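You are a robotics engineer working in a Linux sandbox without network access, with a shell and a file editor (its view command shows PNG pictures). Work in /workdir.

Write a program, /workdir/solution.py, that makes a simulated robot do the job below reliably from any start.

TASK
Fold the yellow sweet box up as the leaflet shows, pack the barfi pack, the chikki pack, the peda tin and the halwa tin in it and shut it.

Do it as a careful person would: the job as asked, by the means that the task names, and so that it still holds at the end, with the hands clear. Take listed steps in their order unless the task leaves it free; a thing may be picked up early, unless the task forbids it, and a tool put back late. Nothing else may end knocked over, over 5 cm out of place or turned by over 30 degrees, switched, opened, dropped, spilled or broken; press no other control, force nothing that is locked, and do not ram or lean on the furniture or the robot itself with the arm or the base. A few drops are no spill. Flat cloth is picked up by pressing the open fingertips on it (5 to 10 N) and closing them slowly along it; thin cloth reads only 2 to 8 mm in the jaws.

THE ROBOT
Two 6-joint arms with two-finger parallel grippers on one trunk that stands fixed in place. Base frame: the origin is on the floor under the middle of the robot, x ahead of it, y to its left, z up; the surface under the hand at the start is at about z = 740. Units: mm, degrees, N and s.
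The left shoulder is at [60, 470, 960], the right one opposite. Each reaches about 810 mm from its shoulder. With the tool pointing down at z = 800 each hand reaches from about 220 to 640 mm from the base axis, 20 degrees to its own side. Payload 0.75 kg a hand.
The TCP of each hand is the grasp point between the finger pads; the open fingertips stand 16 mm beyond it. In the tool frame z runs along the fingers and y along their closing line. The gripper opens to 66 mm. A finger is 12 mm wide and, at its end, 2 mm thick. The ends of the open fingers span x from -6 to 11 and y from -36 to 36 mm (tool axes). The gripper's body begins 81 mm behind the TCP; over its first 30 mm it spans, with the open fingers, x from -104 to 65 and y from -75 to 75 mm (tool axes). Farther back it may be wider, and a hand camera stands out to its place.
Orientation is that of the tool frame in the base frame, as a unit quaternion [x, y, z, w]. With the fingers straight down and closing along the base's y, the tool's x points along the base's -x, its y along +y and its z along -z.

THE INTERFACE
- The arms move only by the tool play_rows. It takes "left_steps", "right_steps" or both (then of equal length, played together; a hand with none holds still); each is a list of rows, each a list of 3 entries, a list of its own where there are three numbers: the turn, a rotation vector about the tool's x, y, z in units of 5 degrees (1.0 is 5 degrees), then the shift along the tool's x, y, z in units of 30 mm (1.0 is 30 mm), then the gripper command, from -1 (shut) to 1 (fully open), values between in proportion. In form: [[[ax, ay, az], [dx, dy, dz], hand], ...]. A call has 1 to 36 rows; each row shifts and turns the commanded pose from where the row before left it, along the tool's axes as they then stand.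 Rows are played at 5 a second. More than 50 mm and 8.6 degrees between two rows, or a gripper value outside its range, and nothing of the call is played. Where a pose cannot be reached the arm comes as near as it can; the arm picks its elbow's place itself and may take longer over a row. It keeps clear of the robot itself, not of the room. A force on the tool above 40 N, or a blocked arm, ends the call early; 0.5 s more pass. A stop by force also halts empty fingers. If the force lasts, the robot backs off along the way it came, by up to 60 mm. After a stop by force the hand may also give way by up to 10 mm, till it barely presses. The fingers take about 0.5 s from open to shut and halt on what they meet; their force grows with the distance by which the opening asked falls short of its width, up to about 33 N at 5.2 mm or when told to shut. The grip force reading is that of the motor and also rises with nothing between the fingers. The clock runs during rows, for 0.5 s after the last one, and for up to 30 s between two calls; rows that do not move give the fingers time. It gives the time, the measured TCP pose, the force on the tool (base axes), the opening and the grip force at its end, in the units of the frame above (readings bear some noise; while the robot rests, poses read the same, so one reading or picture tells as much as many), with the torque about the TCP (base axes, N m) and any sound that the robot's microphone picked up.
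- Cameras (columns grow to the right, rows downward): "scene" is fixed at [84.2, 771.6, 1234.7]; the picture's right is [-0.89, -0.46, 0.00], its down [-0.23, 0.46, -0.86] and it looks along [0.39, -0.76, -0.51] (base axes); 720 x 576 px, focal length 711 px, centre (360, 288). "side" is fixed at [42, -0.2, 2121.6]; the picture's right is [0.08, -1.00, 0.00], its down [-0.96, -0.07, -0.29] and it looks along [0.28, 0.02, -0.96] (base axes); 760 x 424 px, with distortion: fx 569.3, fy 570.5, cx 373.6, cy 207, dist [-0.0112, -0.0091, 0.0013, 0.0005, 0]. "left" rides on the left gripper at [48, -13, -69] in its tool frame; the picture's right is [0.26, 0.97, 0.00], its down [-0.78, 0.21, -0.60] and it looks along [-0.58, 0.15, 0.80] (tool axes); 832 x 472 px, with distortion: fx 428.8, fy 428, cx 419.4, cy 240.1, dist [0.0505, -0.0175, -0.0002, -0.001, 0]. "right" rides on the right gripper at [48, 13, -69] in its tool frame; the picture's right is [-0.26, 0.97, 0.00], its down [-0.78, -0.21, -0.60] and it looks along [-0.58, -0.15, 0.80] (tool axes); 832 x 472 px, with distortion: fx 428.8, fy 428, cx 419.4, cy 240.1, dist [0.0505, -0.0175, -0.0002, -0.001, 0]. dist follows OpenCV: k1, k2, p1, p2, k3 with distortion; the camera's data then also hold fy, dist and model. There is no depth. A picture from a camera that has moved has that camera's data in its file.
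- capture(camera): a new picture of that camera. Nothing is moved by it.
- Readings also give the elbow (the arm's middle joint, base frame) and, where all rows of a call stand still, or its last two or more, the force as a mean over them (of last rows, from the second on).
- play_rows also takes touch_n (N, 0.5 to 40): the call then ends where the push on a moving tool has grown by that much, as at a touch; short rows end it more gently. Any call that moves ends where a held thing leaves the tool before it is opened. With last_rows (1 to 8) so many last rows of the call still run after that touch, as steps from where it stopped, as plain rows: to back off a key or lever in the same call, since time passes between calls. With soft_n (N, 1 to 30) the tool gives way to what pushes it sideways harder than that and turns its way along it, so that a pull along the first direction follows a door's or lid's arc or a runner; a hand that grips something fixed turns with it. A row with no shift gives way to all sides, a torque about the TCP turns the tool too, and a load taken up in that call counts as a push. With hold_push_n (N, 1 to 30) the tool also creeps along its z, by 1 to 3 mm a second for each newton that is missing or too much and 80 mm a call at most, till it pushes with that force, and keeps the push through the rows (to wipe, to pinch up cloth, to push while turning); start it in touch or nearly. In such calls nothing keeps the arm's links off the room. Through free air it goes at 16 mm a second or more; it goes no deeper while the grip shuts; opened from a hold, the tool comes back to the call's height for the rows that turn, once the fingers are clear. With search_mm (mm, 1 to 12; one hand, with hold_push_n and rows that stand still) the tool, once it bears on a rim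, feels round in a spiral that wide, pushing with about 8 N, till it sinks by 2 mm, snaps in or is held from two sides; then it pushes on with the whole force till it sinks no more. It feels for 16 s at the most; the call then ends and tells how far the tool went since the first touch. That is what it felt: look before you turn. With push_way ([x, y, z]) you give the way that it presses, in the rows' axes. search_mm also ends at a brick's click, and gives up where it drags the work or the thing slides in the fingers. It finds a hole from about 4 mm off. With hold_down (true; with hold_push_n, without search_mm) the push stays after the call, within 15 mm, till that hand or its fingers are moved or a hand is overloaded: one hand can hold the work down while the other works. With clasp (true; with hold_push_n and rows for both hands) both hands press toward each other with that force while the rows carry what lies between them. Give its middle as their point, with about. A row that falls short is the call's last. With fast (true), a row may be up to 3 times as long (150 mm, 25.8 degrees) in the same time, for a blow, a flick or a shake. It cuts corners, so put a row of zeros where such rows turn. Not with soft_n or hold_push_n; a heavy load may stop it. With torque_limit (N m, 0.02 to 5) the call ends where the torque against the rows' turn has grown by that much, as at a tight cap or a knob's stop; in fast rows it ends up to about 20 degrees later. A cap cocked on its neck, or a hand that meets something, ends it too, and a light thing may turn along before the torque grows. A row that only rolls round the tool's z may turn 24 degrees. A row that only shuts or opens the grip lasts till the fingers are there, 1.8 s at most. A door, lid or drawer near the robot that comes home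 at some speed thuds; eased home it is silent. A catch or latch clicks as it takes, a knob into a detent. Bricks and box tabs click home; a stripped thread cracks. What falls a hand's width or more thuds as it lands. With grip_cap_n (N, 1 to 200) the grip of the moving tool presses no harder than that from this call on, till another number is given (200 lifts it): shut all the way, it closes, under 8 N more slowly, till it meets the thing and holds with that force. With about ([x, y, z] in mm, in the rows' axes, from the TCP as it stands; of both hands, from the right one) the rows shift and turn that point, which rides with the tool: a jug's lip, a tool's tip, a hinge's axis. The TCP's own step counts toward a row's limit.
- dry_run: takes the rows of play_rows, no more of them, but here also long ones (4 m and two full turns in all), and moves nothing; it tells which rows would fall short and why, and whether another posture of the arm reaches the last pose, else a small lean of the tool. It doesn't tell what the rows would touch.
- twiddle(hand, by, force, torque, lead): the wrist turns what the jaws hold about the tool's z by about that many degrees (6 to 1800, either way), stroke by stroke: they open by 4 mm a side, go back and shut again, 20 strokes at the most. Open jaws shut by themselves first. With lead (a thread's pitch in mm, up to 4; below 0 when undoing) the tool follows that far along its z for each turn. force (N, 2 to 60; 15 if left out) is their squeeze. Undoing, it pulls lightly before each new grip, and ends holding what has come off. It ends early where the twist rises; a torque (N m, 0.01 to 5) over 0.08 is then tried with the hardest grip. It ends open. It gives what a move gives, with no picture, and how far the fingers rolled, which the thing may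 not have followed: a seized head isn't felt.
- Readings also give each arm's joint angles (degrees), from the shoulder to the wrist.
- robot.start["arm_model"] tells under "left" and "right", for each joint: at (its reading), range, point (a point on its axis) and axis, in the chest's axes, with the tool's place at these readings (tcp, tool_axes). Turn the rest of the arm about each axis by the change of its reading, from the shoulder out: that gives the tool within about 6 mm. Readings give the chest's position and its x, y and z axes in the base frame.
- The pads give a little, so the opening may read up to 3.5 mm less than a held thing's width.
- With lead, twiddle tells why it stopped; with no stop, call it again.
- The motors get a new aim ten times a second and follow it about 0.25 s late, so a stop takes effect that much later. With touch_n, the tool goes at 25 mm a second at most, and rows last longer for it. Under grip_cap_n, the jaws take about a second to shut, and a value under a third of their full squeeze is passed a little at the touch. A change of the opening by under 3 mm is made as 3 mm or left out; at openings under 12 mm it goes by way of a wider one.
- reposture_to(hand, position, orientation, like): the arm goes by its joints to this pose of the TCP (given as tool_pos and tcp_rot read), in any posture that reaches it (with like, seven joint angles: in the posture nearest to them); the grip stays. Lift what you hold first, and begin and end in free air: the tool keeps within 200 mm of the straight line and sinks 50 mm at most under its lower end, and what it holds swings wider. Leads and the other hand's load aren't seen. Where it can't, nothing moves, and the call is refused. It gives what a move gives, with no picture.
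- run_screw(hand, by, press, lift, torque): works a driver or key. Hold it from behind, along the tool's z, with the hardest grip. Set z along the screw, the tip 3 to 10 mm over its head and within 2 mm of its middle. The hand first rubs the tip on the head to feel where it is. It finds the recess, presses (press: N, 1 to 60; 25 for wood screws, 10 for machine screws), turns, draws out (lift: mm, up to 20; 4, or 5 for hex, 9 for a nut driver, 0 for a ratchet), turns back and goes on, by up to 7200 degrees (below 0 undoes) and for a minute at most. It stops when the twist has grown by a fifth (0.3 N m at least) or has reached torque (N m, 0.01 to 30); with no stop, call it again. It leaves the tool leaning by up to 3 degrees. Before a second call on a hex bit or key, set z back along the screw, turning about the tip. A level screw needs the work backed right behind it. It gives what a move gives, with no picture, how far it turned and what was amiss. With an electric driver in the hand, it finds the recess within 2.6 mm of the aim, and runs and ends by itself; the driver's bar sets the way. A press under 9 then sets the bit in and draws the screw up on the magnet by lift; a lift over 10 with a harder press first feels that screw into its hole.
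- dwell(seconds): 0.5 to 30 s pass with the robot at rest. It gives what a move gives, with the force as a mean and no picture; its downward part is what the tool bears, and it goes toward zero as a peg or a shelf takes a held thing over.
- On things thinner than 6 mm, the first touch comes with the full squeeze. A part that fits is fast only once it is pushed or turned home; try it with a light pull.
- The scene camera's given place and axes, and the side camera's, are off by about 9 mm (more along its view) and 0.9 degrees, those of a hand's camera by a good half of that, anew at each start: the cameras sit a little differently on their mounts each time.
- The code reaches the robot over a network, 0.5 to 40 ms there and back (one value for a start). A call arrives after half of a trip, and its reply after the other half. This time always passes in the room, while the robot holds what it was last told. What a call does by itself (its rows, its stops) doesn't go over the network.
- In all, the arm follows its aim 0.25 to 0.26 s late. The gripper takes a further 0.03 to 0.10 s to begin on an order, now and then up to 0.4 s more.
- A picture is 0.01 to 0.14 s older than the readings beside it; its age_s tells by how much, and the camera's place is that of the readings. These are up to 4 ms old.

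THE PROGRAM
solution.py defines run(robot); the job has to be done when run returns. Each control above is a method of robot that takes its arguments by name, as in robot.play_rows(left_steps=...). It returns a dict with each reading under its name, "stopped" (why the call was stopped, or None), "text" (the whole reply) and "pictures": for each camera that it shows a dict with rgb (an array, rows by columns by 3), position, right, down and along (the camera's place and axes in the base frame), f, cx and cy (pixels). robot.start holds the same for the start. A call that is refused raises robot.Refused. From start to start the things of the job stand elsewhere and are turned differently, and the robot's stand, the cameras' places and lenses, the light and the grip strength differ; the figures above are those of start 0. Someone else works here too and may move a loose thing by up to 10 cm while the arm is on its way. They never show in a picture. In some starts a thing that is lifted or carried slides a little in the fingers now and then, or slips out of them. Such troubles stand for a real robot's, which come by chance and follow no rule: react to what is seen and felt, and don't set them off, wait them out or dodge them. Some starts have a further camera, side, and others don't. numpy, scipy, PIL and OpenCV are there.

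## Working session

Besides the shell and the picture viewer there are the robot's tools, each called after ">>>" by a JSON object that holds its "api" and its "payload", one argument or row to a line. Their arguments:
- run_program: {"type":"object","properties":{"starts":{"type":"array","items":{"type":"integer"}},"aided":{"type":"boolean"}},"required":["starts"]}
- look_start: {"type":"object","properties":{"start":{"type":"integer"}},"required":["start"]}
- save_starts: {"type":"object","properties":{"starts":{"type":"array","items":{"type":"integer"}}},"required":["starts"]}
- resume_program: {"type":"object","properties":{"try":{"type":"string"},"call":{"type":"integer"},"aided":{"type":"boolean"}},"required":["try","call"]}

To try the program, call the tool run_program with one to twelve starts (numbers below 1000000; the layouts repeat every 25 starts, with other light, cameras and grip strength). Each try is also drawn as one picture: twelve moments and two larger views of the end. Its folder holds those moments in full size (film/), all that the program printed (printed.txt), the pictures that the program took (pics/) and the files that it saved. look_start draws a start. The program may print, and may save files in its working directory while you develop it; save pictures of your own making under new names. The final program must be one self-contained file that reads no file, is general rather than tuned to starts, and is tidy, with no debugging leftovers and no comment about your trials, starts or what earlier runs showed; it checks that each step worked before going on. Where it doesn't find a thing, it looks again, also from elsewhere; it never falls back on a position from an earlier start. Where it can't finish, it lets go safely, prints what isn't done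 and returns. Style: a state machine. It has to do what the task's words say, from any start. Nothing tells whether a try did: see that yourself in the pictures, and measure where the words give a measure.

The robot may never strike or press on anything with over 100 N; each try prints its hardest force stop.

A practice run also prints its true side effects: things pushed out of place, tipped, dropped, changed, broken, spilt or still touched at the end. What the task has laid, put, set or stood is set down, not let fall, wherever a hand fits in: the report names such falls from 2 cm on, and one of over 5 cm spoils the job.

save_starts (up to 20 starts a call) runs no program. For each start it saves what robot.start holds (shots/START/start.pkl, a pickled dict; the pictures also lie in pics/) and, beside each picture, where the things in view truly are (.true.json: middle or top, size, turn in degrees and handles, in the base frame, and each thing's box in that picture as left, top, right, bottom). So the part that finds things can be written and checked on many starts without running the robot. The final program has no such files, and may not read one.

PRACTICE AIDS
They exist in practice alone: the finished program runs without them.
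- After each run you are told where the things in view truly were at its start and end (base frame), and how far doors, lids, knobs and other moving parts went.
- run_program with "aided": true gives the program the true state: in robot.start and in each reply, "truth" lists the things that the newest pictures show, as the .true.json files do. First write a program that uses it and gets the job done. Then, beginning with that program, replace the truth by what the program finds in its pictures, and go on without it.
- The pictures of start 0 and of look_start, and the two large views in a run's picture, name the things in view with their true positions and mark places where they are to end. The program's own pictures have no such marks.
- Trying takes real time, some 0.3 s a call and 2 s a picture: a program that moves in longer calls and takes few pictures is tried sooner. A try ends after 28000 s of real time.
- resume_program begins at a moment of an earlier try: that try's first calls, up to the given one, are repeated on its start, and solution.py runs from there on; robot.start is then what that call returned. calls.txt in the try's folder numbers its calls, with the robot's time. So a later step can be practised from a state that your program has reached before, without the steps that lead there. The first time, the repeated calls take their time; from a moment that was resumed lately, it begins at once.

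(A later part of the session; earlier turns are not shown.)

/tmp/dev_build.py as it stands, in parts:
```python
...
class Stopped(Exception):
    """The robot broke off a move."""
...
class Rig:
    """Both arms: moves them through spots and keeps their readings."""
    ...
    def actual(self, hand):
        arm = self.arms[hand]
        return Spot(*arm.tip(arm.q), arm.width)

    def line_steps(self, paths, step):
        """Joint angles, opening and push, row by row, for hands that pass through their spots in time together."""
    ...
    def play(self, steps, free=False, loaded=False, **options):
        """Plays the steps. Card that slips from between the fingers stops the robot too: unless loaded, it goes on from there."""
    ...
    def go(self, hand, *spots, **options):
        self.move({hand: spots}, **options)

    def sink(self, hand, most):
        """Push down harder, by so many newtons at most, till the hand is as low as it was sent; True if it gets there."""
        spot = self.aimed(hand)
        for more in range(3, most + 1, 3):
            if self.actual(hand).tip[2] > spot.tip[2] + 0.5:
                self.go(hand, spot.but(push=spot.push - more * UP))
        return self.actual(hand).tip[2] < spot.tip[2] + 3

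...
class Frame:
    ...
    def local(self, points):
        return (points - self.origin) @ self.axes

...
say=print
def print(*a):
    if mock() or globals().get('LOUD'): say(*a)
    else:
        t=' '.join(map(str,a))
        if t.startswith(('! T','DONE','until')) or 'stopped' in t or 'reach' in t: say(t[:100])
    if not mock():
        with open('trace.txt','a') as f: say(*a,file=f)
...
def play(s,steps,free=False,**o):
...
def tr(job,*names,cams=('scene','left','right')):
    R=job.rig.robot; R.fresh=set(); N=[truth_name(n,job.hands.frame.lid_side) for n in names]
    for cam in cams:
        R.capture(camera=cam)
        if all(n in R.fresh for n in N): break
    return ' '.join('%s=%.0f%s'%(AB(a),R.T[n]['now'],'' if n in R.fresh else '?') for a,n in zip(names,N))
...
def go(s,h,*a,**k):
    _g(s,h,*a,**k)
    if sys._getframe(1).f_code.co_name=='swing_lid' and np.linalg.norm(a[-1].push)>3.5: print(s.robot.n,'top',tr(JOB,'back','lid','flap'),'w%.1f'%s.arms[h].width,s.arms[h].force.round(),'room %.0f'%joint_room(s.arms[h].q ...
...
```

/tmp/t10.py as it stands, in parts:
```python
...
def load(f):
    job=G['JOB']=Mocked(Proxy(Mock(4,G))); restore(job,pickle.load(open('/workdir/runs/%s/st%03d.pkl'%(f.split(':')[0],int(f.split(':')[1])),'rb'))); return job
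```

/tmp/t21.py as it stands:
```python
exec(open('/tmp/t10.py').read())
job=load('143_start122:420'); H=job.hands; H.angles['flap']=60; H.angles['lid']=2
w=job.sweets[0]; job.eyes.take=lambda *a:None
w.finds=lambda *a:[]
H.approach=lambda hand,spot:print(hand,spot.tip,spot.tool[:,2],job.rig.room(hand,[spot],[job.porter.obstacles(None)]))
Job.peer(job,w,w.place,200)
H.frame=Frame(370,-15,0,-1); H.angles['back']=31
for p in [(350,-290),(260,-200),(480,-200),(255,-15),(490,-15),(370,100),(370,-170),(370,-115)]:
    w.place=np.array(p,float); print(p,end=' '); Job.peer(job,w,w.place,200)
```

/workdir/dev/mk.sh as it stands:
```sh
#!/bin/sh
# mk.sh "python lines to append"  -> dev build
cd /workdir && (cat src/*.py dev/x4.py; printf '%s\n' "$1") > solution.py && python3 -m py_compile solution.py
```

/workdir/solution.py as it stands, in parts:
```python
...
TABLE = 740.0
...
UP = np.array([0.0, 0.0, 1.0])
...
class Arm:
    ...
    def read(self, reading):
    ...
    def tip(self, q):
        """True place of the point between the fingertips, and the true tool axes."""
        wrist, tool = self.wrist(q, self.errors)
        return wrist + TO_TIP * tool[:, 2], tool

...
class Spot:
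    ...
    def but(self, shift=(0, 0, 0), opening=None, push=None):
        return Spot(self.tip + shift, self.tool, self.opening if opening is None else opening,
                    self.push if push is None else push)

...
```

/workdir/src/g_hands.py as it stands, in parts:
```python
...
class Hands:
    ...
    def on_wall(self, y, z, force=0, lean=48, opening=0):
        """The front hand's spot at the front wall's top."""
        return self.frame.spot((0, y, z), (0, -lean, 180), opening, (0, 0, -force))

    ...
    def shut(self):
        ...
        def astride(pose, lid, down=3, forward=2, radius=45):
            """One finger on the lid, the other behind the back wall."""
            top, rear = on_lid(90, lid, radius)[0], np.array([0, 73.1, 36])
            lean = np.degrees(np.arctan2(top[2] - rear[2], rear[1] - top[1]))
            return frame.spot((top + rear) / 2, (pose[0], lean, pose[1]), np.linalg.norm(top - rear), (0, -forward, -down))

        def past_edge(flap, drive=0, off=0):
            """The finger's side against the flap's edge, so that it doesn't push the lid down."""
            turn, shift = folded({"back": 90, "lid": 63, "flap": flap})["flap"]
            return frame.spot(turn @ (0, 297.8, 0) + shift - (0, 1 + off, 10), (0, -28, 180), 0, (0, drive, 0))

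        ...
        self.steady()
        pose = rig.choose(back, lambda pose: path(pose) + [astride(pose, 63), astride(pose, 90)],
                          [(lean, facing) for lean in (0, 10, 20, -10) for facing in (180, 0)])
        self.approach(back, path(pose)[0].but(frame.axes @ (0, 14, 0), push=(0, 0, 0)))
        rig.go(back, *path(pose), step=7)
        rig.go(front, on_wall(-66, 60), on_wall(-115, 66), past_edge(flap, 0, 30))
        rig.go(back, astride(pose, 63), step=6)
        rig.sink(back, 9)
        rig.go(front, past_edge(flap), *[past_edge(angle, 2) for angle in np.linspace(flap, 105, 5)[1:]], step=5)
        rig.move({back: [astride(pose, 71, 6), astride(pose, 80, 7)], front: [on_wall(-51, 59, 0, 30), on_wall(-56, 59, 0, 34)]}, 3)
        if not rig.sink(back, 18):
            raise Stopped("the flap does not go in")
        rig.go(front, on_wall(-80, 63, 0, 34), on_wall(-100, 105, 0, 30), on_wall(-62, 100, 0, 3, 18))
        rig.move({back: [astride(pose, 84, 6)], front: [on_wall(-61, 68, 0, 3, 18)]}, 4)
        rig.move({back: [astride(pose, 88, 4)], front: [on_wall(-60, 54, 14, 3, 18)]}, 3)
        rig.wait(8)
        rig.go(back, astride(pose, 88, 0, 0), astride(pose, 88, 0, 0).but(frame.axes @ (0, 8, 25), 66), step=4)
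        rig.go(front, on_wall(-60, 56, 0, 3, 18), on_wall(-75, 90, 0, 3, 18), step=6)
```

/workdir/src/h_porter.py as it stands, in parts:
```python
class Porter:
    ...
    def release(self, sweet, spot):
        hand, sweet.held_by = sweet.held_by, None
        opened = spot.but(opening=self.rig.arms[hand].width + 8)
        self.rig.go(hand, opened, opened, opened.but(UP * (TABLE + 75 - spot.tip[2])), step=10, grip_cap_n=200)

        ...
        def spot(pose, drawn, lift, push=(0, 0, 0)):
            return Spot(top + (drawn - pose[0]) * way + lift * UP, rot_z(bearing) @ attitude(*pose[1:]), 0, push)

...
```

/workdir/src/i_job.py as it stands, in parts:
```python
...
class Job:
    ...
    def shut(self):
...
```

```bash
cd /workdir; python3 - <<'E'
def sub(f,a,b):
    s=open(f).read(); assert s.count(a)==1,(f,a,s.count(a)); open(f,'w').write(s.replace(a,b))
sub('src/h_porter.py','opened.but(UP * (TABLE + 75 - spot.tip[2]))','opened.but(UP * max(0.0, TABLE + 75 - spot.tip[2]))')
E
sed -i "s/print(p,end=' ')/print(p)/" /tmp/t21.py; sh dev/mk.sh "STRICT=0"; python3 /tmp/t21.py | paste - - ; python3 - <<'E'
import pickle
d=pickle.load(open('/workdir/runs/143_start122/st375.pkl','rb')); d['angles']['flap']=63.0; pickle.dump(d,open('/tmp/st122_375.pkl','wb'))
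E
sh dev/mk.sh "STRICT=0; RESUME='/tmp/st122_375.pkl'"; grep -n "RESUME" solution.py | tail -1
```

```text
left [392.8 111.2 882.2] [ 0.1 -0.9 -0.5] 38.45654625745866	(350, -290)
right [ 351.4 -352.   832.2] [-0.   0.9 -0.5] 36.18406358598918	(260, -200)
right [ 297.9 -288.6  881.3] [-0.4  0.8 -0.5] 27.53237525925882	(480, -200)
right [ 513.1 -252.4  832.2] [-0.5  0.7 -0.5] 17.567048495970027	(255, -15)
right [343.4 -53.5 881.3] [-0.8  0.4 -0.5] 19.650103731118747	(490, -15)
right [ 525.7 -136.4  852. ] [-0.3  0.9 -0.2] 17.23621690631495	(370, 100)
left [358.2 160.8 833.1] [ 0.2 -0.9 -0.5] 24.518120811961193	(370, -170)
right [ 436.6 -239.6  881.3] [-0.6  0.6 -0.5] 19.916835727099446	(370, -115)
right [ 358.  -173.4  901.9] [ 0.1  0.7 -0.7] 29.56832972715575	
2044:STRICT=0; RESUME='/tmp/st122_375.pkl'
```

>>> {"api": "resume_program", "payload": {
  "try": "143_start122",
  "call": 375,
  "aided": true
}}

```text
start 122: the program ran to its end; ended at 1686 s after 325 calls; force stops 0; side effects: none; picture: runs/144_start122/film.png
truly, at the start (base frame, mm): yellow sweet box middle [469.0, -41.0, 741.0], turned -175.0 degrees; barfi pack middle [353.0, -370.0, 751.0], turned 134.0 degrees; yellow sweet box inside top [469.0, -42.0, 743.0], turned -175.0 degrees; chikki pack middle [471.0, -476.0, 750.0], turned 173.0 degrees; peda tin middle [383.0, 290.0, 751.0], turned 2.0 degrees; halwa tin middle [601.0, 262.0, 751.0], turned -42.0 degrees; yellow sweet box right front ear middle [354.0, 47.0, 741.0], turned to -0.0 degrees (shut 90.0, open 0.0); yellow sweet box wall top middle [458.0, 85.0, 741.0], turned to -0.0 degrees (shut 90.0, open 0.0); yellow sweet box inner wall middle [456.0, 113.0, 741.0], turned to -0.0 degrees (shut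 90.0, open 0.0); yellow sweet box front wall middle [461.0, 56.0, 741.0], turned to -0.0 degrees (shut 90.0, open 0.0); yellow sweet box right side middle [362.0, -50.0, 741.0], turned to -0.0 degrees (shut 90.0, open 0.0); yellow sweet box left front ear middle [567.0, 66.0, 741.0], turned to -0.0 degrees (shut 90.0, open 0.0); yellow sweet box right back ear middle [371.0, -146.0, 741.0], turned to 0.0 degrees (shut 90.0, open 0.0); yellow sweet box right lid wing middle [390.0, -241.0, 741.0], turned to 0.0 degrees (shut 90.0, open 0.0); yellow sweet box left side middle [576.0, -31.0, 741.0], turned to -0.0 degrees (shut 90.0, open 0.0); yellow sweet box back wall middle [478.0, -138.0, 741.0], turned to -0.0 degrees (shut 90.0, open 0.0)
truly, at the end (base frame, mm): yellow sweet box middle [375.0, -14.0, 741.0], turned -180.0 degrees; barfi pack middle [411.0, -3.0, 754.0], turned -180.0 degrees; yellow sweet box inside top [375.0, -16.0, 743.0], turned -180.0 degrees; chikki pack middle [338.0, -2.0, 753.0], turned -179.0 degrees; peda tin middle [413.0, -55.0, 754.0], turned 2.0 degrees; halwa tin middle [346.0, -55.0, 754.0], turned -41.0 degrees; yellow sweet box lid flap middle [376.0, -128.0, 922.0], turned to 61.8 degrees (shut 90.0, open 0.0); yellow sweet box lid middle [376.0, -133.0, 844.0], turned to 33.3 degrees (shut 90.0, open 0.0); yellow sweet box left lid wing middle [452.0, -114.0, 850.0], turned to 92.9 degrees (shut 90.0, open 0.0); yellow sweet box right lid wing middle [300.0, -115.0, 850.0], turned to 92.5 degrees (shut 90.0, open 0.0); yellow sweet box back wall middle [376.0, -103.0, 760.0], turned to 46.4 degrees (shut 90.0, open 0.0); yellow sweet box left back ear middle [429.0, -82.0, 767.0], turned to 88.7 degrees (shut 90.0, open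 0.0); yellow sweet box right back ear middle [322.0, -84.0, 767.0], turned to 85.9 degrees (shut 90.0, open 0.0); yellow sweet box wall top middle [375.0, 55.0, 793.0], turned to 81.1 degrees (shut 90.0, open 0.0); yellow sweet box front wall middle [375.0, 58.0, 767.0], turned to 89.5 degrees (shut 90.0, open 0.0); yellow sweet box left front ear middle [427.0, 55.0, 768.0], turned to 89.6 degrees (shut 90.0, open 0.0)
truly, parts that move: yellow sweet box right front ear turns from 90 (shut) to 0 (open) degrees: -0 at the start, -71.7 to 172 on the way, 89.6 at the end; yellow sweet box wall top turns from 90 (shut) to 0 (open) degrees: -0 at the start, -0 to 89.9 on the way, 81.1 at the end; yellow sweet box inner wall turns from 90 (shut) to 0 (open) degrees: -0 at the start, -0 to 132.4 on the way, 98 at the end; yellow sweet box front wall turns from 90 (shut) to 0 (open) degrees: -0 at the start, -0.2 to 90.5 on the way, 89.5 at the end; yellow sweet box right side turns from 90 (shut) to 0 (open) degrees: -0 at the start, -0 to 158.8 on the way, 89 at the end; yellow sweet box left front ear turns from 90 (shut) to 0 (open) degrees: -0 at the start, -64.8 to 171.1 on the way, 89.6 at the end; yellow sweet box right back ear turns from 90 (shut) to 0 (open) degrees: 0 at the start, -71.7 to 169.3 on the way, 85.9 at the end; yellow sweet box right lid wing turns from 90 (shut) to 0 (open) degrees: 0 at the start, 0 to 157.4 on the way, 92.5 at the end
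387 carry >> stopped in row 8 (right hand): the held thing left the tool; the commanded pose is now 
426 stopped: the barfi pack is no longer where it was seen
563 stopped: the flap does not go in
593 stopped: the flap does not go in
634 stopped: the flap does not go in
675 stopped: the flap does not go in
! TROUBLE could not shut the lid
```

```bash
cd /workdir; grep -v '!call' runs/144_start122/trace.txt | cut -c1-200; sed -n '/^545 /,/^566 /p' runs/144_start122/log.txt | cut -c1-150
```

```text
375 == pack t=972
378 peer barfi [ 353. -370.] 0.3:[ 353. -370.  134.] e [0.3 0.3] 0 z 11.0 t 0
383 above barfi 2.1:[-0.4  1.2] 0
387 carry >> stopped in row 8 (right hand): the held thing left the tool; the commanded pose is now the measured one
397 look 0.98 [371 -16 -0] e-1.7,0.3,-0.4 fr=90(90) to=90(84) in=90(95) ba=30(33) fl=63(59) fs=88(89) ffe=88(90) fbe=76(89) fw=93(93) ns=87(89) nfe=88(90) nbe=75(85) nw=93(93)
400 peer barfi [ 362. -306.] 0.3:[ 350. -319.  135.] e [-0.2  0.9] 0 z 11.0 t 0
405 above barfi 2.0:[-0.   0.7] -0
417 look 0.98 [371 -16 -0] e-2.3,0.1,-0.3
420 peer barfi [ 395. -366.] 0.4:[ 396. -367.  135.] e [0.3 0.5] 0 z 11.0 t 0
425 above barfi 5.4:[-69.  -67.7] -0
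426 stopped: the barfi pack is no longer where it was seen
435 look 0.98 [371 -16 -0] e-1.8,0.3,-0.2 nbe=93(85)
438 peer barfi [ 396. -367.] 3.6:[ 328. -435.  135.] e [0.7 0.8] 0 z 11.0 t 0
442 peer barfi [ 328. -435.] 0.4:[ 328. -435.  135.] e [0.6 0.7] 0 z 11.0 t 0
447 above barfi 2.0:[0.2 1.2] -0
460 look 0.98 [371 -16 -0] e-1.9,0.2,-0.3 nbe=75(85)
464 peer barfi [406.   0.] 1.6:[406.  -3.  -1.] e [-2.2  0.5] 0 z 14.0 t 0
467 peer chikk [ 471. -474.] 0.4:[ 471. -474.   -7.] e [0.2 1.8] 0 z 10.0 t 0
473 above chikk 2.1:[-1.1  0.7] 0
486 look 0.98 [371 -16 -0] e-2.2,0.1,-0.3 nbe=88(85)
489 peer chikk [335.   1.] 1.5:[334.   1. 181.] e [-2.1  0.8] 1 z 13.0 t 0
493 peer peda  [383. 290.] 0.2:[383. 290.  -2.] e [0.  0.5]  z 11.0 t 0
498 above peda  1.1:[-1.8  2.1] -0
512 look 0.98 [373 -16 -1] e-1.9,0.1,0.3
516 peer peda  [401. -53.] 1.9:[ 403.  -55. -104.] e [-0.6  0.5]  z 14.0 t 0
520 peer halwa [601. 262.] 1.2:[601. 262. -27.] 29.1:[632. 467.  -2.] e [-0.2 -0.4]  z 11.0 t 0
527 above halwa 1.2:[-2.  1.] 38
541 look 0.98 [372 -16 -1] e-2.0,0.3,0.3 fbe=85(89) nbe=74(85)
544 peer halwa [343. -53.] 0.9:[341. -53.   6.] 29.3:[257. -95.  -4.] e [-2.7  1.4]  z 14.0 t 0
544 == shut t=1346
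563 stopped: the flap does not go in
573 look 0.97 [376 -7 -0] e-1.1,-0.8,-0.4 ba=50(49) li=34(35) fbe=74(89)
593 stopped: the flap does not go in
603 look 0.96 [379 24 -0] e-1.5,-1.0,-0.3 fbe=88(89)
614 look 0.99 [371 -16 0] e-0.6,-0.6,0.1 to=90(82) in=90(97) fbe=74(89)
634 stopped: the flap does not go in
644 look 0.97 [373 15 1] e-2.1,-0.8,-0.3 fbe=88(89)
655 look 0.98 [372 -15 0] e-1.5,-0.9,0.4 fs=86(89)
675 stopped: the flap does not go in
685 look 0.97 [376 23 2] e-1.8,-1.7,-0.3 nbe=74(90)
696 look 0.98 [373 -14 0] e-1.6,-0.4,0.4 nbe=75(86)
! TROUBLE could not shut the lid
545 play steady.approach.travel l F[-4  3  1] w0 g23 r F[1 0 2] w66 g0
      l e[ 2.7 -0.3 -1.6]
546 play shut.steady.approach l F[2 0 2] w0 g23 r F[ 0 -1  2] w66 g0
      l e[-2.5 -1.1 -4.5]
547 play shut.shut.steady l F[-4  4  3] w0 g23 r F[ 1 -1  3] w66 g0
      l e[-1.4  1.6 -1.7]
548 play shut.shut.steady l F[-1  1 18] w0 g22 r F[-1 -2  1] w66 g0
      l e[ 0.6 -1.5 -0. ]
549 play shut.approach.rise l F[-1  1 18] w0 g22 r F[ 0  0 -4] w66 g0
      r e[-1.  -0.7 -0.8]
550 play shut.approach.travel l F[ 0  1 18] w0 g23 r F[ 6  1 -2] w66 g0
      r e[1.7 0.1 0.8]
551 play shut.shut.approach l F[ 0  0 18] w0 g22 r F[1 0 2] w66 g0
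      r e[ 0.5  1.  -1.1]
552 play shut.shut l F[-1  0 18] w0 g22 r F[-5 -5  3] w66 g0
553 play shut.shut l F[-1  0 18] w0 g23 r F[1 0 6] w66 g0
      r e[-1.5 -1.8  1.2]
554 play shut.shut l F[ 1  0 -5] w0 g22 r F[1 1 4] w66 g0
      l e[1.6 0.1 0.7]
555 play shut.shut l F[ 1  0 -5] w0 g23 r F[-5 -6  5] w56 g0
      r e[-0.5 -0.  -1.4]
556 play shut.shut l F[-4  7  1] w0 g23 r F[-5 -6  7] w56 g1
      l e[ 1.7 -3.4 -2.2]
557 play <module>.shut.shut l F[10 -5 -3] w0 g22 r F[ -8 -11  19] w52 g1
      r e[ 2.5 -1.2  8. ] l e[ 4.4 -9.4 -9. ]
558 play shut.shut.sink l F[ 9 -6 -5] w0 g23 r F[-3 -6 23] w53 g5
      r e[ 2.7 -0.7  7.7]
559 play shut.shut.sink l F[ 9 -5 -4] w0 g22 r F[-2 -4 24] w53 g4
      r e[ 2.  -1.2  7.7]
560 play shut.shut.sink l F[ 9 -3 -5] w0 g23 r F[-2 -3 27] w53 g6
      r e[ 2.  -1.2  7.7]
561 play shut.shut.sink l F[ 8 -4 -4] w0 g23 r F[-2 -4 29] w53 g6
      r e[ 2.7 -0.7  7.7]
562 play shut.shut.sink l F[ 7 -2 -4] w0 g22 r F[ 1 -1 34] w53 g7
      r e[ 2.7 -0.7  7.7]
563 play shut.shut.sink l F[ 7 -3 -6] w0 g22 r F[ 2  0 37] w54 g8
      r e[ 2.4 -1.1  7.6]
564 play recover.withdraw.let_go l F[ 4 -2 -3] w0 g23 r F[ 1  1 -5] w66 g0
      r e[-0.2  0.7 -0.4]
565 play withdraw.stand_aside.rise l F[ 4 -3 -4] w0 g23 r F[ 1  1 -6] w66 g0
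      r e[-0.5  1.5 -2.3]
566 play withdraw.stand_aside.travel l F[ 3 -2 -5] w0 g22 r F[ 5  2 -1] w66 g0
```

View /workdir/runs/144_start122/film.png

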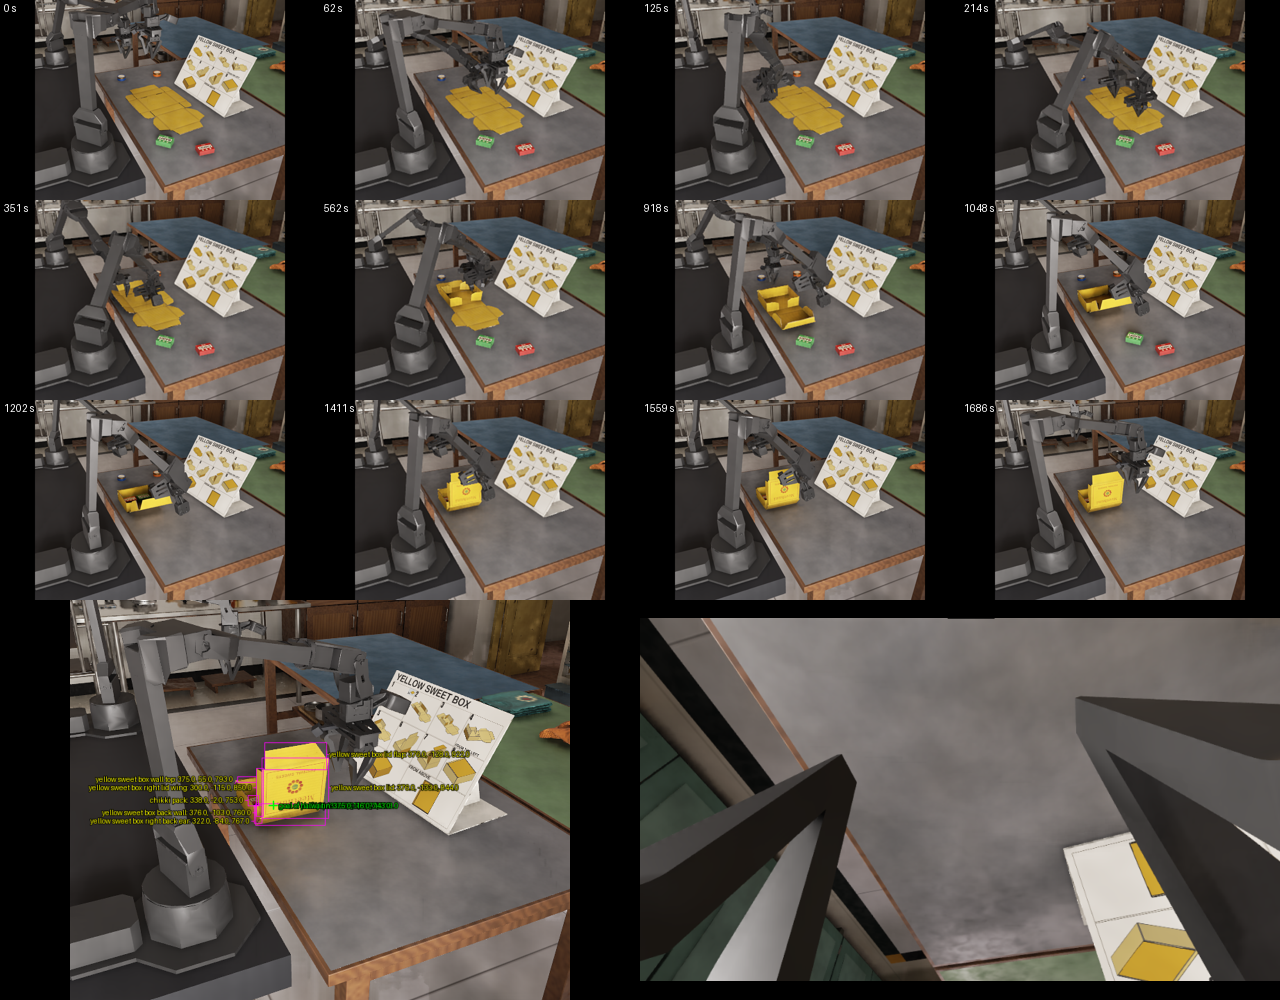

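```bash
cd /workdir; cat > /tmp/sh.py <<'E'
import sys,glob,re
for d in sys.argv[1:]:
    L=open(d+'/log.txt').read().split('\n'); 
    idx=[i for i,l in enumerate(L) if re.match(r'\d+ play \S*shut.shut.approach',l)]
    for i in idx:
        out=[]; 
        for j in range(i+2,min(i+24,len(L)-1)):
            if re.match(r'\d+ ',L[j]) and 'shut' not in L[j]: break
            if L[j].startswith('  '): out.append(re.sub(r'\s+',' ',L[j].strip().replace(' e[','[')).replace('[ ','['))
        print(d[5:],L[i].split()[0],' | '.join(out[:7]))
E
python3 /tmp/sh.py runs/13[89]_* runs/14[34]_* | cut -c1-230
```

```text
138_start109 524 l[-0.3 -1.4 2.3] | r[0.7 0.2 -0.9] | l[-0.9 1.3 0. ] | r[1.7 -2.2 -2.7] | l[0.7 -0.5 3.5] r[0. -4.9 -8.4] | l[-0.5 2.5 -2.8] | r[0.7 0.6 1.1]
138_start110 630 l[-1.1 -3.8 0.3] | r[-0. -0.9 -4.1] | l[-0.3 -1.4 -3.1] | r[1.3 -1.1 -2.3] | l[3.1 -3.1 -0.3] r[4. -7.1 -8.6] | r[-0.5 -0.9 -1.9] | l[-1.3 0.7 -5.3] r[0.5 0.4 0.2]
138_start111 605 l[-1. -2.5 1.2] | r[0.2 0.3 0.4] | l[-1.1 1.7 -2.4] | r[1.7 0.6 1.6] | l[-1.4 2.2 -3.1] r[1.3 -5.8 -7. ] | r[0.2 0.9 2.4] | l[-2.2 2.8 -6.1] r[-0.4 -0.7 0.5]
138_start114 608 l[-0.7 -2.4 1.2] | r[2.2 -0.3 0.7] | l[1.1 -1.2 -0. ] | r[2.7 0.3 1.4] | l[0.9 2. -1.4] r[4.5 -5.5 -5.3] | r[2.2 1.3 1.5] | l[0.9 1.2 -2.2] r[2.7 1. 0.5]
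139_start112 673 l[-0.1 -0.7 1.2] | r[-1.2 -1.4 -2.4] | l[0.5 2.5 -0.5] | r[0.8 -3. -1.1] | l[2.1 3.4 -0.2] r[3.2 -6.3 -6.8] | r[1.9 -0.4 1.7] | l[1.1 3.1 -3.6] r[2.3 -0.9 3.1]
139_start113 584 r[-2.8 -1.4 0.7] | l[1.2 1. -0.1] | r[-2.3 0.2 -2.2] | l[3.2 1.5 1.9] | r[-1. -0.6 0.2] l[3.4 -4.5 -7.2] | l[0.8 1.5 3.1] | r[-1.7 2. -4.9] l[1. 2.2 1.6]
139_start115 640 l[-1.4 -1.1 -1.7] | r[0.9 1.8 3.1] | l[0.6 1.4 -1.7] | r[1.6 -0.5 0.2] | l[0.9 0.2 -0.1] r[-1. -5.2 -5.8] | r[-1.6 2.2 2.5] | l[-0. 2.8 -4.7] r[-2.3 -0.8 0.9]
139_start116 601 l[-0.1 -4.1 1.1] | r[1.4 1.8 2.3] | l[1.2 -3.5 -0.3] | r[2.5 -0.2 0.9] | l[1.4 -2.9 0.7] r[0.9 -4.2 -5.4] | l[1.1 -0.3 -3.5] | r[-0. 1.3 2.4]
139_start117 571 r[-0.5 -1.8 1.5] | l[0.3 -1. -0.1] | r[-0.1 0.3 -1.4] | l[1.4 -3.4 -0.3] | r[1.6 0.9 -1.2] l[3.2 -6.4 -5.8] | l[0.3 -0.7 0.7] | r[1.1 1.7 -4.1] l[0.8 -1.2 1.7]
139_start118 549 l[-2.6 -1.2 0.2] | r[0.8 2.1 0.8] | l[-1.9 1.2 -3. ] | r[2.8 -0.9 -0. ] | l[0.1 0.8 -1.3] r[1.7 -4. -4.5] | r[-0.8 0.8 0.6] | l[-0.2 2.5 -4.9] r[0.3 1.9 1.4]
143_start119 582 r[1.5 -3.4 2.2] | l[-0.4 1.6 1.2] | r[0.5 1.4 -1.5] | l[0.3 -0.9 -0.2] | r[1.6 0.8 -0.5] l[0.1 -5.9 -7.2] | l[-2.6 0.2 0.8] | r[0.4 2.2 -4. ] l[-1.5 -0.4 -0.9]
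143_start120 522 l[-2.6 -1.3 2.1] | r[0.3 -0.6 -1.8] | l[-2.8 1.7 -1.5] | r[2.8 -1.8 -0. ] | l[-1.2 1. -0.9] r[2.1 -4. -6.7] | r[0.3 -0.1 0.6] | l[-0.9 3.1 -3.6] r[2.4 0.8 0.8]
143_start121 635 l[-0.6 -3.1 1.6] | r[0.6 1.3 -0.4] | l[-0.6 -0.8 -0.6] | r[1.6 -0.7 -1.1] | l[0.2 2.1 -0.3] r[1.8 -4.1 -4.1] | r[0.6 2.3 1.1] | l[0.4 1.7 -3.6] r[0.9 1.7 2.2]
143_start123 629 l[-0.7 -3.3 0.2] | r[2. -0.6 1.3] | l[0. -0.4 -2.5] | r[4. -1.8 -0.1] | l[0.7 0.7 -1.5] r[0.6 -4.2 -5.5] | r[3.1 1.1 3.6] | l[-0.1 1.2 -5.4] r[2.2 -0.8 2.1]
143_start124 797 l[0. -2. 2.4] | r[-0.7 -0.6 -0.3] | l[0.4 1.8 -0. ] | r[-0.2 -1.7 -0.1] | l[2.3 0.7 0.4] r[1.7 -5.5 -4.8] | r[-1.2 0.2 1.5] | l[2. 1.7 -1.1] r[-0. -0.2 2. ]
144_start122 551 r[-1.5 -1.8 1.2] | l[1.6 0.1 0.7] | r[-0.5 -0. -1.4] | l[1.7 -3.4 -2.2] | r[2.5 -1.2 8. ] l[4.4 -9.4 -9. ] | r[2.7 -0.7 7.7] | r[2. -1.2 7.7]
144_start122 581 r[-1.7 2.1 -1.5] | l[0.8 -1.2 -0.2] | r[-3.1 1.9 -4.3] | l[1.8 -0.8 1.7] | r[2.4 0.2 8. ] l[3.7 -8.2 -6.1] | r[2.6 0.2 8.3] | r[3.2 0.4 8.5]
144_start122 622 r[-0.8 1.4 -1.4] | l[0.4 -1.9 0.2] | r[-2.1 1.2 -3.8] | l[1.8 -1. 1.8] | r[1.8 -0.4 7.8] l[4.1 -9.5 -8.7] | r[1.8 -0.2 7.7] | r[2.2 0.4 7.7]
144_start122 663 r[-0.8 0.5 -0.1] | l[0. -0.1 -0.6] | r[-2.1 0.4 -3.9] | l[2.6 -0.4 0.4] | r[2.6 -1.4 7.9] l[4.5 -9.1 -8.1] | r[2.7 -1.1 7.7] | r[2.8 -1.1 7.4]
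```

```bash
cd /workdir; cat > /tmp/exp1.py <<'E'
STRICT=0; RESUME='144_start122:544'
def prepare(job):
    mv=Rig.move
    def rep(tag):
        f=job.hands.frame; r=job.rig
        say(tag,tr(job,'back','lid','flap','front','far wing','near wing'),*[f.local(r.actual(h).tip) for h in (job.hands.front,job.hands.back)],r.robot.n)
    def move(s,paths,step=20.0,**o):
        if len(paths)==2 and step==3:
            st=s.line_steps(paths,step); n=len(st['left'])
            rep('before')
            for a in range(0,n,2):
                s.play({h:p[a:a+2] for h,p in st.items()}); rep('row%d/%d'%(a,n))
            raise Done
        mv(s,paths,step,**o)
    Rig.move=move
E
sh dev/mk.sh "$(cat /tmp/exp1.py)"
```

```text
(no output)
```

>>> {"api": "resume_program", "payload": {
  "try": "144_start122",
  "call": 544,
  "aided": true
}}

```text
start 122: the program ran to its end; ended at 1397 s after 19 calls; force stops 0; side effects: sweet box lid is still touched; sweet box flap is still touched; sweet barfi was dropped, not set down; barfi pack was let fall 5 cm into its place; picture: runs/145_start122/film.png
truly, at the start (base frame, mm): yellow sweet box middle [469.0, -41.0, 741.0], turned -175.0 degrees; barfi pack middle [353.0, -370.0, 751.0], turned 134.0 degrees; yellow sweet box inside top [469.0, -42.0, 743.0], turned -175.0 degrees; chikki pack middle [471.0, -476.0, 750.0], turned 173.0 degrees; peda tin middle [383.0, 290.0, 751.0], turned 2.0 degrees; halwa tin middle [601.0, 262.0, 751.0], turned -42.0 degrees; yellow sweet box right front ear middle [354.0, 47.0, 741.0], turned to -0.0 degrees (shut 90.0, open 0.0); yellow sweet box wall top middle [458.0, 85.0, 741.0], turned to -0.0 degrees (shut 90.0, open 0.0); yellow sweet box inner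 wall middle [456.0, 113.0, 741.0], turned to -0.0 degrees (shut 90.0, open 0.0); yellow sweet box front wall middle [461.0, 56.0, 741.0], turned to -0.0 degrees (shut 90.0, open 0.0); yellow sweet box right side middle [362.0, -50.0, 741.0], turned to -0.0 degrees (shut 90.0, open 0.0); yellow sweet box left front ear middle [567.0, 66.0, 741.0], turned to -0.0 degrees (shut 90.0, open 0.0); yellow sweet box right back ear middle [371.0, -146.0, 741.0], turned to 0.0 degrees (shut 90.0, open 0.0); yellow sweet box right lid wing middle [390.0, -241.0, 741.0], turned to 0.0 degrees (shut 90.0, open 0.0); yellow sweet box left side middle [576.0, -31.0, 741.0], turned to -0.0 degrees (shut 90.0, open 0.0); yellow sweet box back wall middle [478.0, -138.0, 741.0], turned to -0.0 degrees (shut 90.0, open 0.0)
truly, at the end (base frame, mm): yellow sweet box middle [377.0, -7.0, 741.0], turned 179.0 degrees; barfi pack middle [415.0, -2.0, 754.0], turned -178.0 degrees; yellow sweet box inside top [377.0, -9.0, 743.0], turned 179.0 degrees; chikki pack middle [402.0, -544.0, 750.0], turned 174.0 degrees; peda tin middle [419.0, -47.0, 764.0], turned 12.0 degrees; halwa tin middle [348.0, -45.0, 754.0], turned -42.0 degrees; yellow sweet box wall top middle [378.0, 62.0, 793.0], turned to 84.9 degrees (shut 90.0, open 0.0); yellow sweet box lid flap middle [378.0, 45.0, 832.0], turned to 104.0 degrees (shut 90.0, open 0.0); yellow sweet box inner wall middle [378.0, 58.0, 768.0], turned to 94.3 degrees (shut 90.0, open 0.0); yellow sweet box front wall middle [378.0, 65.0, 767.0], turned to 89.4 degrees (shut 90.0, open 0.0); yellow sweet box back wall middle [376.0, -78.0, 767.0], turned to 90.5 degrees (shut 90.0, open 0.0); yellow sweet box lid middle [377.0, -19.0, 823.0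], turned to 62.6 degrees (shut 90.0, open 0.0); yellow sweet box right back ear middle [323.0, -74.0, 767.0], turned to 90.1 degrees (shut 90.0, open 0.0); yellow sweet box left back ear middle [430.0, -76.0, 767.0], turned to 90.1 degrees (shut 90.0, open 0.0); yellow sweet box left lid wing middle [453.0, -8.0, 807.0], turned to 92.9 degrees (shut 90.0, open 0.0); yellow sweet box right lid wing middle [301.0, -6.0, 807.0], turned to 92.6 degrees (shut 90.0, open 0.0)
truly, parts that move: yellow sweet box right front ear turns from 90 (shut) to 0 (open) degrees: -0 at the start, -0 to 89.6 on the way, 89.6 at the end; yellow sweet box wall top turns from 90 (shut) to 0 (open) degrees: -0 at the start, -0 to 85.1 on the way, 84.9 at the end; yellow sweet box inner wall turns from 90 (shut) to 0 (open) degrees: -0 at the start, -0 to 94.9 on the way, 94.3 at the end; yellow sweet box front wall turns from 90 (shut) to 0 (open) degrees: -0 at the start, -0 to 90.5 on the way, 89.4 at the end; yellow sweet box right side turns from 90 (shut) to 0 (open) degrees: -0 at the start, -0 to 89.2 on the way, 89.2 at the end; yellow sweet box left front ear turns from 90 (shut) to 0 (open) degrees: -0 at the start, -0 to 89.7 on the way, 89.7 at the end; yellow sweet box right back ear turns from 90 (shut) to 0 (open) degrees: 0 at the start, 0 to 90.1 on the way, 90.1 at the end; yellow sweet box right lid wing turns from 90 (shut) to 0 (open) degrees: 0 at the start, 0 to 92.6 on the way, 92.6 at the end
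before ba=90 li=56 fl=103 fr=90 fw=93 nw=93 [  2.3 -61.4  59.3] [ 0.9 52.1 55.1] 557
row0/5 ba=90 li=58 fl=108 fr=90 fw=93 nw=93 [  3.3 -58.8  55.7] [ 1.9 52.1 55.5] 559
row2/5 ba=90 li=61 fl=108 fr=90 fw=93 nw=93 [  4.  -61.2  51.5] [ 2.1 50.  55.5] 561
row4/5 ba=90 li=63 fl=104 fr=89 fw=93 nw=93 [  4.4 -64.8  50. ] [ 2.8 49.7 56.3] 563
until 563
```

```bash
cd /workdir; cat > /tmp/exp1.py <<'E'
STRICT=0; RESUME='144_start122:544'
def prepare(job):
    mv=Rig.move
    def rep(tag):
        f=job.hands.frame; r=job.rig; t=tr(job,'back','lid','flap','front'); 
        say(tag,t,'box',f.local(np.array(r.robot.T['box']['centre']))[:2],r.robot.T['box']['tilt'],*[f.local(r.actual(h).tip) for h in (job.hands.front,job.hands.back)],'w%.0f'%r.arms[job.hands.back].width,r.robot.n)
    def move(s,paths,step=20.0,**o):
        if step==7 or (len(paths)==2 and step==3):
            for k in range(len(list(paths.values())[0])):
                mv(s,{h:p[k:k+1] for h,p in paths.items()},step,**o); rep('  part%d'%k)
            if step==3: raise Done
        else: mv(s,paths,step,**o); rep(list(paths)[0])
    Rig.move=move
E
sh dev/mk.sh "$(cat /tmp/exp1.py)"
```

```text
(no output)
```

>>> {"api": "resume_program", "payload": {
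  "try": "144_start122",
  "call": 544,
  "aided": true
}}

```text
start 122: the program ran to its end; ended at 1401 s after 52 calls; force stops 0; side effects: sweet box lid is still touched; sweet box flap is still touched; sweet barfi was dropped, not set down; barfi pack was let fall 5 cm into its place; picture: runs/146_start122/film.png
truly, at the start (base frame, mm): yellow sweet box middle [469.0, -41.0, 741.0], turned -175.0 degrees; barfi pack middle [353.0, -370.0, 751.0], turned 134.0 degrees; yellow sweet box inside top [469.0, -42.0, 743.0], turned -175.0 degrees; chikki pack middle [471.0, -476.0, 750.0], turned 173.0 degrees; peda tin middle [383.0, 290.0, 751.0], turned 2.0 degrees; halwa tin middle [601.0, 262.0, 751.0], turned -42.0 degrees; yellow sweet box right front ear middle [354.0, 47.0, 741.0], turned to -0.0 degrees (shut 90.0, open 0.0); yellow sweet box wall top middle [458.0, 85.0, 741.0], turned to -0.0 degrees (shut 90.0, open 0.0); yellow sweet box inner wall middle [456.0, 113.0, 741.0], turned to -0.0 degrees (shut 90.0, open 0.0); yellow sweet box front wall middle [461.0, 56.0, 741.0], turned to -0.0 degrees (shut 90.0, open 0.0); yellow sweet box right side middle [362.0, -50.0, 741.0], turned to -0.0 degrees (shut 90.0, open 0.0); yellow sweet box left front ear middle [567.0, 66.0, 741.0], turned to -0.0 degrees (shut 90.0, open 0.0); yellow sweet box right back ear middle [371.0, -146.0, 741.0], turned to 0.0 degrees (shut 90.0, open 0.0); yellow sweet box right lid wing middle [390.0, -241.0, 741.0], turned to 0.0 degrees (shut 90.0, open 0.0); yellow sweet box left side middle [576.0, -31.0, 741.0], turned to -0.0 degrees (shut 90.0, open 0.0); yellow sweet box back wall middle [478.0, -138.0, 741.0], turned to -0.0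 degrees (shut 90.0, open 0.0)
truly, at the end (base frame, mm): yellow sweet box middle [379.0, -7.0, 741.0], turned 179.0 degrees; barfi pack middle [417.0, -4.0, 754.0], turned -179.0 degrees; yellow sweet box inside top [379.0, -9.0, 743.0], turned 179.0 degrees; chikki pack middle [402.0, -544.0, 750.0], turned 174.0 degrees; peda tin middle [420.0, -48.0, 764.0], turned 11.0 degrees; halwa tin middle [349.0, -45.0, 754.0], turned -43.0 degrees; yellow sweet box wall top middle [380.0, 61.0, 793.0], turned to 84.4 degrees (shut 90.0, open 0.0); yellow sweet box lid flap middle [380.0, 45.0, 832.0], turned to 104.7 degrees (shut 90.0, open 0.0); yellow sweet box inner wall middle [380.0, 57.0, 768.0], turned to 94.7 degrees (shut 90.0, open 0.0); yellow sweet box front wall middle [381.0, 64.0, 767.0], turned to 89.5 degrees (shut 90.0, open 0.0); yellow sweet box back wall middle [377.0, -79.0, 767.0], turned to 90.5 degrees (shut 90.0, open 0.0); yellow sweet box lid middle [378.0, -19.0, 823.0], turned to 62.7 degrees (shut 90.0, open 0.0); yellow sweet box right back ear middle [324.0, -74.0, 767.0], turned to 90.1 degrees (shut 90.0, open 0.0); yellow sweet box left back ear middle [430.0, -77.0, 767.0], turned to 90.1 degrees (shut 90.0, open 0.0); yellow sweet box right lid wing middle [303.0, -6.0, 807.0], turned to 92.6 degrees (shut 90.0, open 0.0); yellow sweet box left lid wing middle [455.0, -10.0, 807.0], turned to 92.9 degrees (shut 90.0, open 0.0)
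truly, parts that move: yellow sweet box right front ear turns from 90 (shut) to 0 (open) degrees: -0 at the start, -0 to 90.1 on the way, 90.1 at the end; yellow sweet box wall top turns from 90 (shut) to 0 (open) degrees: -0 at the start, -0 to 85.3 on the way, 84.4 at the end; yellow sweet box inner wall turns from 90 (shut) to 0 (open) degrees: -0 at the start, -0 to 94.9 on the way, 94.7 at the end; yellow sweet box front wall turns from 90 (shut) to 0 (open) degrees: -0 at the start, -0 to 90.5 on the way, 89.5 at the end; yellow sweet box right side turns from 90 (shut) to 0 (open) degrees: -0 at the start, -0 to 89.2 on the way, 89.2 at the end; yellow sweet box left front ear turns from 90 (shut) to 0 (open) degrees: -0 at the start, -0 to -0 on the way, -0 at the end; yellow sweet box right back ear turns from 90 (shut) to 0 (open) degrees: 0 at the start, 0 to 90.1 on the way, 90.1 at the end; yellow sweet box right lid wing turns from 90 (shut) to 0 (open) degrees: 0 at the start, 0 to 92.6 on the way, 92.6 at the end
left ba=33 li=-1 fl=59? fr=90 box [1.  1.3] 0 [  -2.3 -126.9   61.1] [ -8.8  51.3 112.8] w66 549
left ba=33 li=-1 fl=59? fr=90 box [1.  1.3] 0 [ -1.  -64.8  60.4] [ -8.9  51.4 111.9] w66 553
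left ba=33 li=-1 fl=59? fr=90 box [1.  1.3] 0 [  0.1 -61.3  54.5] [ -8.9  51.4 111.9] w66 557
right ba=33? li=-1 fl=59? fr=90 box [1.  1.3] 0 [  0.1 -61.3  54.5] [ -8.4  51.2 168.3] w66 561
right ba=33? li=-1 fl=59 fr=90 box [1.  1.3] 0 [  0.4 -61.1  54.1] [  1.  268.9  49.3] w66 566
  part0 ba=33? li=-1 fl=59 fr=90 box [1.  1.3] 0 [  0.4 -61.1  54.1] [  1.9 254.2  50.2] w66 570
  part1 ba=33? li=0 fl=59 fr=90 box [1.  1.3] 0 [  0.4 -61.1  54.1] [  1.2 229.7  82.8] w66 574
  part2 ba=33? li=4 fl=59 fr=90 box [1.  1.3] 0 [  0.4 -61.1  54.1] [  0.8 174.  135.4] w66 578
  part3 ba=88 li=6 fl=59 fr=90 box [1.  1.3] 0 [  0.4 -61.1  54.1] [  1.7  94.  143.1] w66 580
  part4 ba=90 li=22 fl=59 fr=90 box [1.  1.3] 0 [  0.4 -61.1  54.1] [  2.3  68.5 112.2] w66 582
  part5 ba=90 li=38 fl=59 fr=90 box [1.  1.3] 0 [  0.7 -61.2  54. ] [-1.1 62.2 74.1] w66 584
  part6 ba=90 li=47 fl=59 fr=90 box [1.  1.3] 0 [  0.7 -61.2  54. ] [-2.  60.2 60.9] w66 586
left ba=90 li=46 fl=59 fr=90 box [ 1.  -0.7] 0 [   1.  -114.7   80.3] [-2.  61.2 59.7] w66 588
right ba=90 li=58 fl=59 fr=90 box [ 3.9 -3.7] 0 [   1.7 -114.3   81.6] [ 0.1 52.4 54. ] w56 590
left ba=90 li=58 fl=104 fr=90 box [ 3.9 -4.7] 0 [  2.4 -60.5  60.5] [ 0.7 52.  54.5] w56 592
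  part0 ba=90 li=61 fl=110 fr=90 box [ 5.9 -6.8] 0 [  2.9 -59.5  52.6] [ 2.4 50.4 55.1] w54 594
  part1 ba=90 li=63 fl=105 fr=90 box [ 6.9 -8.8] 0 [  4.2 -64.1  49.8] [ 3.6 48.7 57.6] w52 596
until 596
```

```bash
cd /workdir; python3 - <<'E'
def sub(f,a,b):
    s=open(f).read(); assert s.count(a)==1,(f,a,s.count(a)); open(f,'w').write(s.replace(a,b))
sub('src/g_hands.py','''        rig.go(front, past_edge(flap), *[past_edge(angle, 2) for angle in np.linspace(flap, 105, 5)[1:]], step=5)
        rig.move({back: [astride(pose, 71, 6), astride(pose, 80, 7)], front: [on_wall(-51, 59, 0, 30), on_wall(-56, 59, 0, 34)]}, 3)
        if not rig.sink(back, 18):
            raise Stopped("the flap does not go in")
''','''        rig.go(front, past_edge(flap), *[past_edge(angle, 2) for angle in np.linspace(flap, TUCK[0], 5)[1:]], step=5)
        for further in (0, 7, 12):          # a flap that slants out too much jams on the finger or on the wall
            if further:
                rig.go(back, astride(pose, 63, 3, 0), step=6)
                rig.go(front, past_edge(TUCK[0], 3, -further), step=5)
            rig.move({back: [astride(pose, 71, 6), astride(pose, 80, 7)],
                      front: [on_wall(further + TUCK[1], 59, 0, TUCK[3]), on_wall(further / 2 + TUCK[2], 59, 0, TUCK[4])]}, 3)
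            if rig.sink(back, 15):
                break
        else:
            raise Stopped("the flap does not go in")
''')
E
cat > /tmp/exp1.py <<'E'
STRICT=0; RESUME='144_start122:544'
def prepare(job):
    mv=Rig.move
    def rep(tag):
        f=job.hands.frame; r=job.rig; t=tr(job,'back','lid','flap'); 
        say(tag,t,'box',f.local(np.array(r.robot.T['box']['centre']))[:2],*[f.local(r.actual(h).tip) for h in (job.hands.front,job.hands.back)],r.robot.n)
    def move(s,paths,step=20.0,**o):
        mv(s,paths,step,**o)
        if step in (3,4,5) and sys._getframe(1+(len(paths)==1)).f_code.co_name=='shut': rep(str(len(paths)))
    Rig.move=move
E
sh dev/mk.sh "$(cat /tmp/exp1.py; echo 'TUCK=(105,-51,-56,30,34)')"
```

```text
(no output)
```

>>> {"api": "resume_program", "payload": {
  "try": "144_start122",
  "call": 544,
  "aided": true
}}

```text
start 122: the program ran to its end; ended at 1455 s after 55 calls; force stops 0; side effects: sweet barfi was dropped, not set down; barfi pack was let fall 5 cm into its place; picture: runs/147_start122/film.png
truly, at the start (base frame, mm): yellow sweet box middle [469.0, -41.0, 741.0], turned -175.0 degrees; barfi pack middle [353.0, -370.0, 751.0], turned 134.0 degrees; yellow sweet box inside top [469.0, -42.0, 743.0], turned -175.0 degrees; chikki pack middle [471.0, -476.0, 750.0], turned 173.0 degrees; peda tin middle [383.0, 290.0, 751.0], turned 2.0 degrees; halwa tin middle [601.0, 262.0, 751.0], turned -42.0 degrees; yellow sweet box right front ear middle [354.0, 47.0, 741.0], turned to -0.0 degrees (shut 90.0, open 0.0); yellow sweet box wall top middle [458.0, 85.0, 741.0], turned to -0.0 degrees (shut 90.0, open 0.0); yellow sweet box inner wall middle [456.0, 113.0, 741.0], turned to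 -0.0 degrees (shut 90.0, open 0.0); yellow sweet box front wall middle [461.0, 56.0, 741.0], turned to -0.0 degrees (shut 90.0, open 0.0); yellow sweet box right side middle [362.0, -50.0, 741.0], turned to -0.0 degrees (shut 90.0, open 0.0); yellow sweet box left front ear middle [567.0, 66.0, 741.0], turned to -0.0 degrees (shut 90.0, open 0.0); yellow sweet box right back ear middle [371.0, -146.0, 741.0], turned to 0.0 degrees (shut 90.0, open 0.0); yellow sweet box right lid wing middle [390.0, -241.0, 741.0], turned to 0.0 degrees (shut 90.0, open 0.0); yellow sweet box left side middle [576.0, -31.0, 741.0], turned to -0.0 degrees (shut 90.0, open 0.0); yellow sweet box back wall middle [478.0, -138.0, 741.0], turned to -0.0 degrees (shut 90.0, open 0.0)
truly, at the end (base frame, mm): yellow sweet box middle [374.0, -12.0, 741.0], turned 179.0 degrees; barfi pack middle [412.0, -7.0, 754.0], turned -178.0 degrees; chikki pack middle [402.0, -544.0, 750.0], turned 174.0 degrees; halwa tin middle [345.0, -50.0, 754.0], turned -42.0 degrees; yellow sweet box back wall middle [373.0, -85.0, 767.0], turned to 87.6 degrees (shut 90.0, open 0.0); yellow sweet box wall top middle [375.0, 56.0, 793.0], turned to 84.5 degrees (shut 90.0, open 0.0); yellow sweet box right back ear middle [320.0, -80.0, 767.0], turned to 89.5 degrees (shut 90.0, open 0.0); yellow sweet box front wall middle [375.0, 60.0, 767.0], turned to 89.5 degrees (shut 90.0, open 0.0); yellow sweet box inner wall middle [375.0, 52.0, 768.0], turned to 94.7 degrees (shut 90.0, open 0.0); yellow sweet box lid flap middle [375.0, 48.0, 767.0], turned to 85.6 degrees (shut 90.0, open 0.0); yellow sweet box lid middle [374.0, -19.0, 790.0], turned to 94.2 degrees (shut 90.0, open 0.0); yellow sweet box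 left lid wing middle [450.0, -18.0, 771.0], turned to 92.9 degrees (shut 90.0, open 0.0); yellow sweet box right lid wing middle [297.0, -16.0, 771.0], turned to 92.2 degrees (shut 90.0, open 0.0); yellow sweet box left side middle [455.0, -13.0, 767.0], turned to 89.8 degrees (shut 90.0, open 0.0); yellow sweet box right side middle [292.0, -11.0, 767.0], turned to 89.8 degrees (shut 90.0, open 0.0)
truly, parts that move: yellow sweet box right front ear turns from 90 (shut) to 0 (open) degrees: -0 at the start, -0 to -0 on the way, -0 at the end; yellow sweet box wall top turns from 90 (shut) to 0 (open) degrees: -0 at the start, -0 to 84.9 on the way, 84.5 at the end; yellow sweet box inner wall turns from 90 (shut) to 0 (open) degrees: -0 at the start, -0 to 94.9 on the way, 94.7 at the end; yellow sweet box front wall turns from 90 (shut) to 0 (open) degrees: -0 at the start, -0 to 90.5 on the way, 89.5 at the end; yellow sweet box right side turns from 90 (shut) to 0 (open) degrees: -0 at the start, -0 to 89.8 on the way, 89.8 at the end; yellow sweet box left front ear turns from 90 (shut) to 0 (open) degrees: -0 at the start, -0 to -0 on the way, -0 at the end; yellow sweet box right back ear turns from 90 (shut) to 0 (open) degrees: 0 at the start, 0 to 90.1 on the way, 89.5 at the end; yellow sweet box right lid wing turns from 90 (shut) to 0 (open) degrees: 0 at the start, 0 to 92.6 on the way, 92.2 at the end
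1 ba=90 li=56 fl=103 box [ 2.9 -5.7] [  2.3 -61.2  59.4] [ 1.2 51.9 55.2] 557
2 ba=90 li=63 fl=104 box [ 4.9 -8.7] [  4.7 -65.1  49.6] [ 3.  48.7 57.4] 559
1 ba=86 li=62 fl=109 box [ 3.9 -6.7] [  2.9 -55.2  58.7] [-0.1 56.  53.6] 567
2 ba=90 li=64 fl=111 box [ 5.9 -9.8] [  5.5 -61.2  46.5] [ 2.  49.6 55.3] 569
1 ba=86 li=62 fl=120 box [ 4.9 -8.7] [  3.9 -48.9  58.4] [ 0.1 55.3 52.6] 577
2 ba=90 li=68 fl=120 box [ 5.9 -8.8] [  3.5 -57.   50.1] [ 0.9 49.1 52.4] 579
2 ba=88 li=94 fl=86 box [ 0.9 -3.7] [  0.8 -61.3  67.3] [-3.6 52.5 41.4] 585
2 ba=88 li=94 fl=86 box [ 0.9 -3.7] [ -1.  -63.   55.3] [-3.4 50.4 42.4] 587
1 ba=88 li=94 fl=86 box [ 1.9 -3.7] [ -0.8 -63.2  55.3] [-1.5 58.  70. ] 590
DONE 599 t=1455 {'bring the box to its place of work': 3, 'pack the barfi pack': 4, 'move the arms f
```

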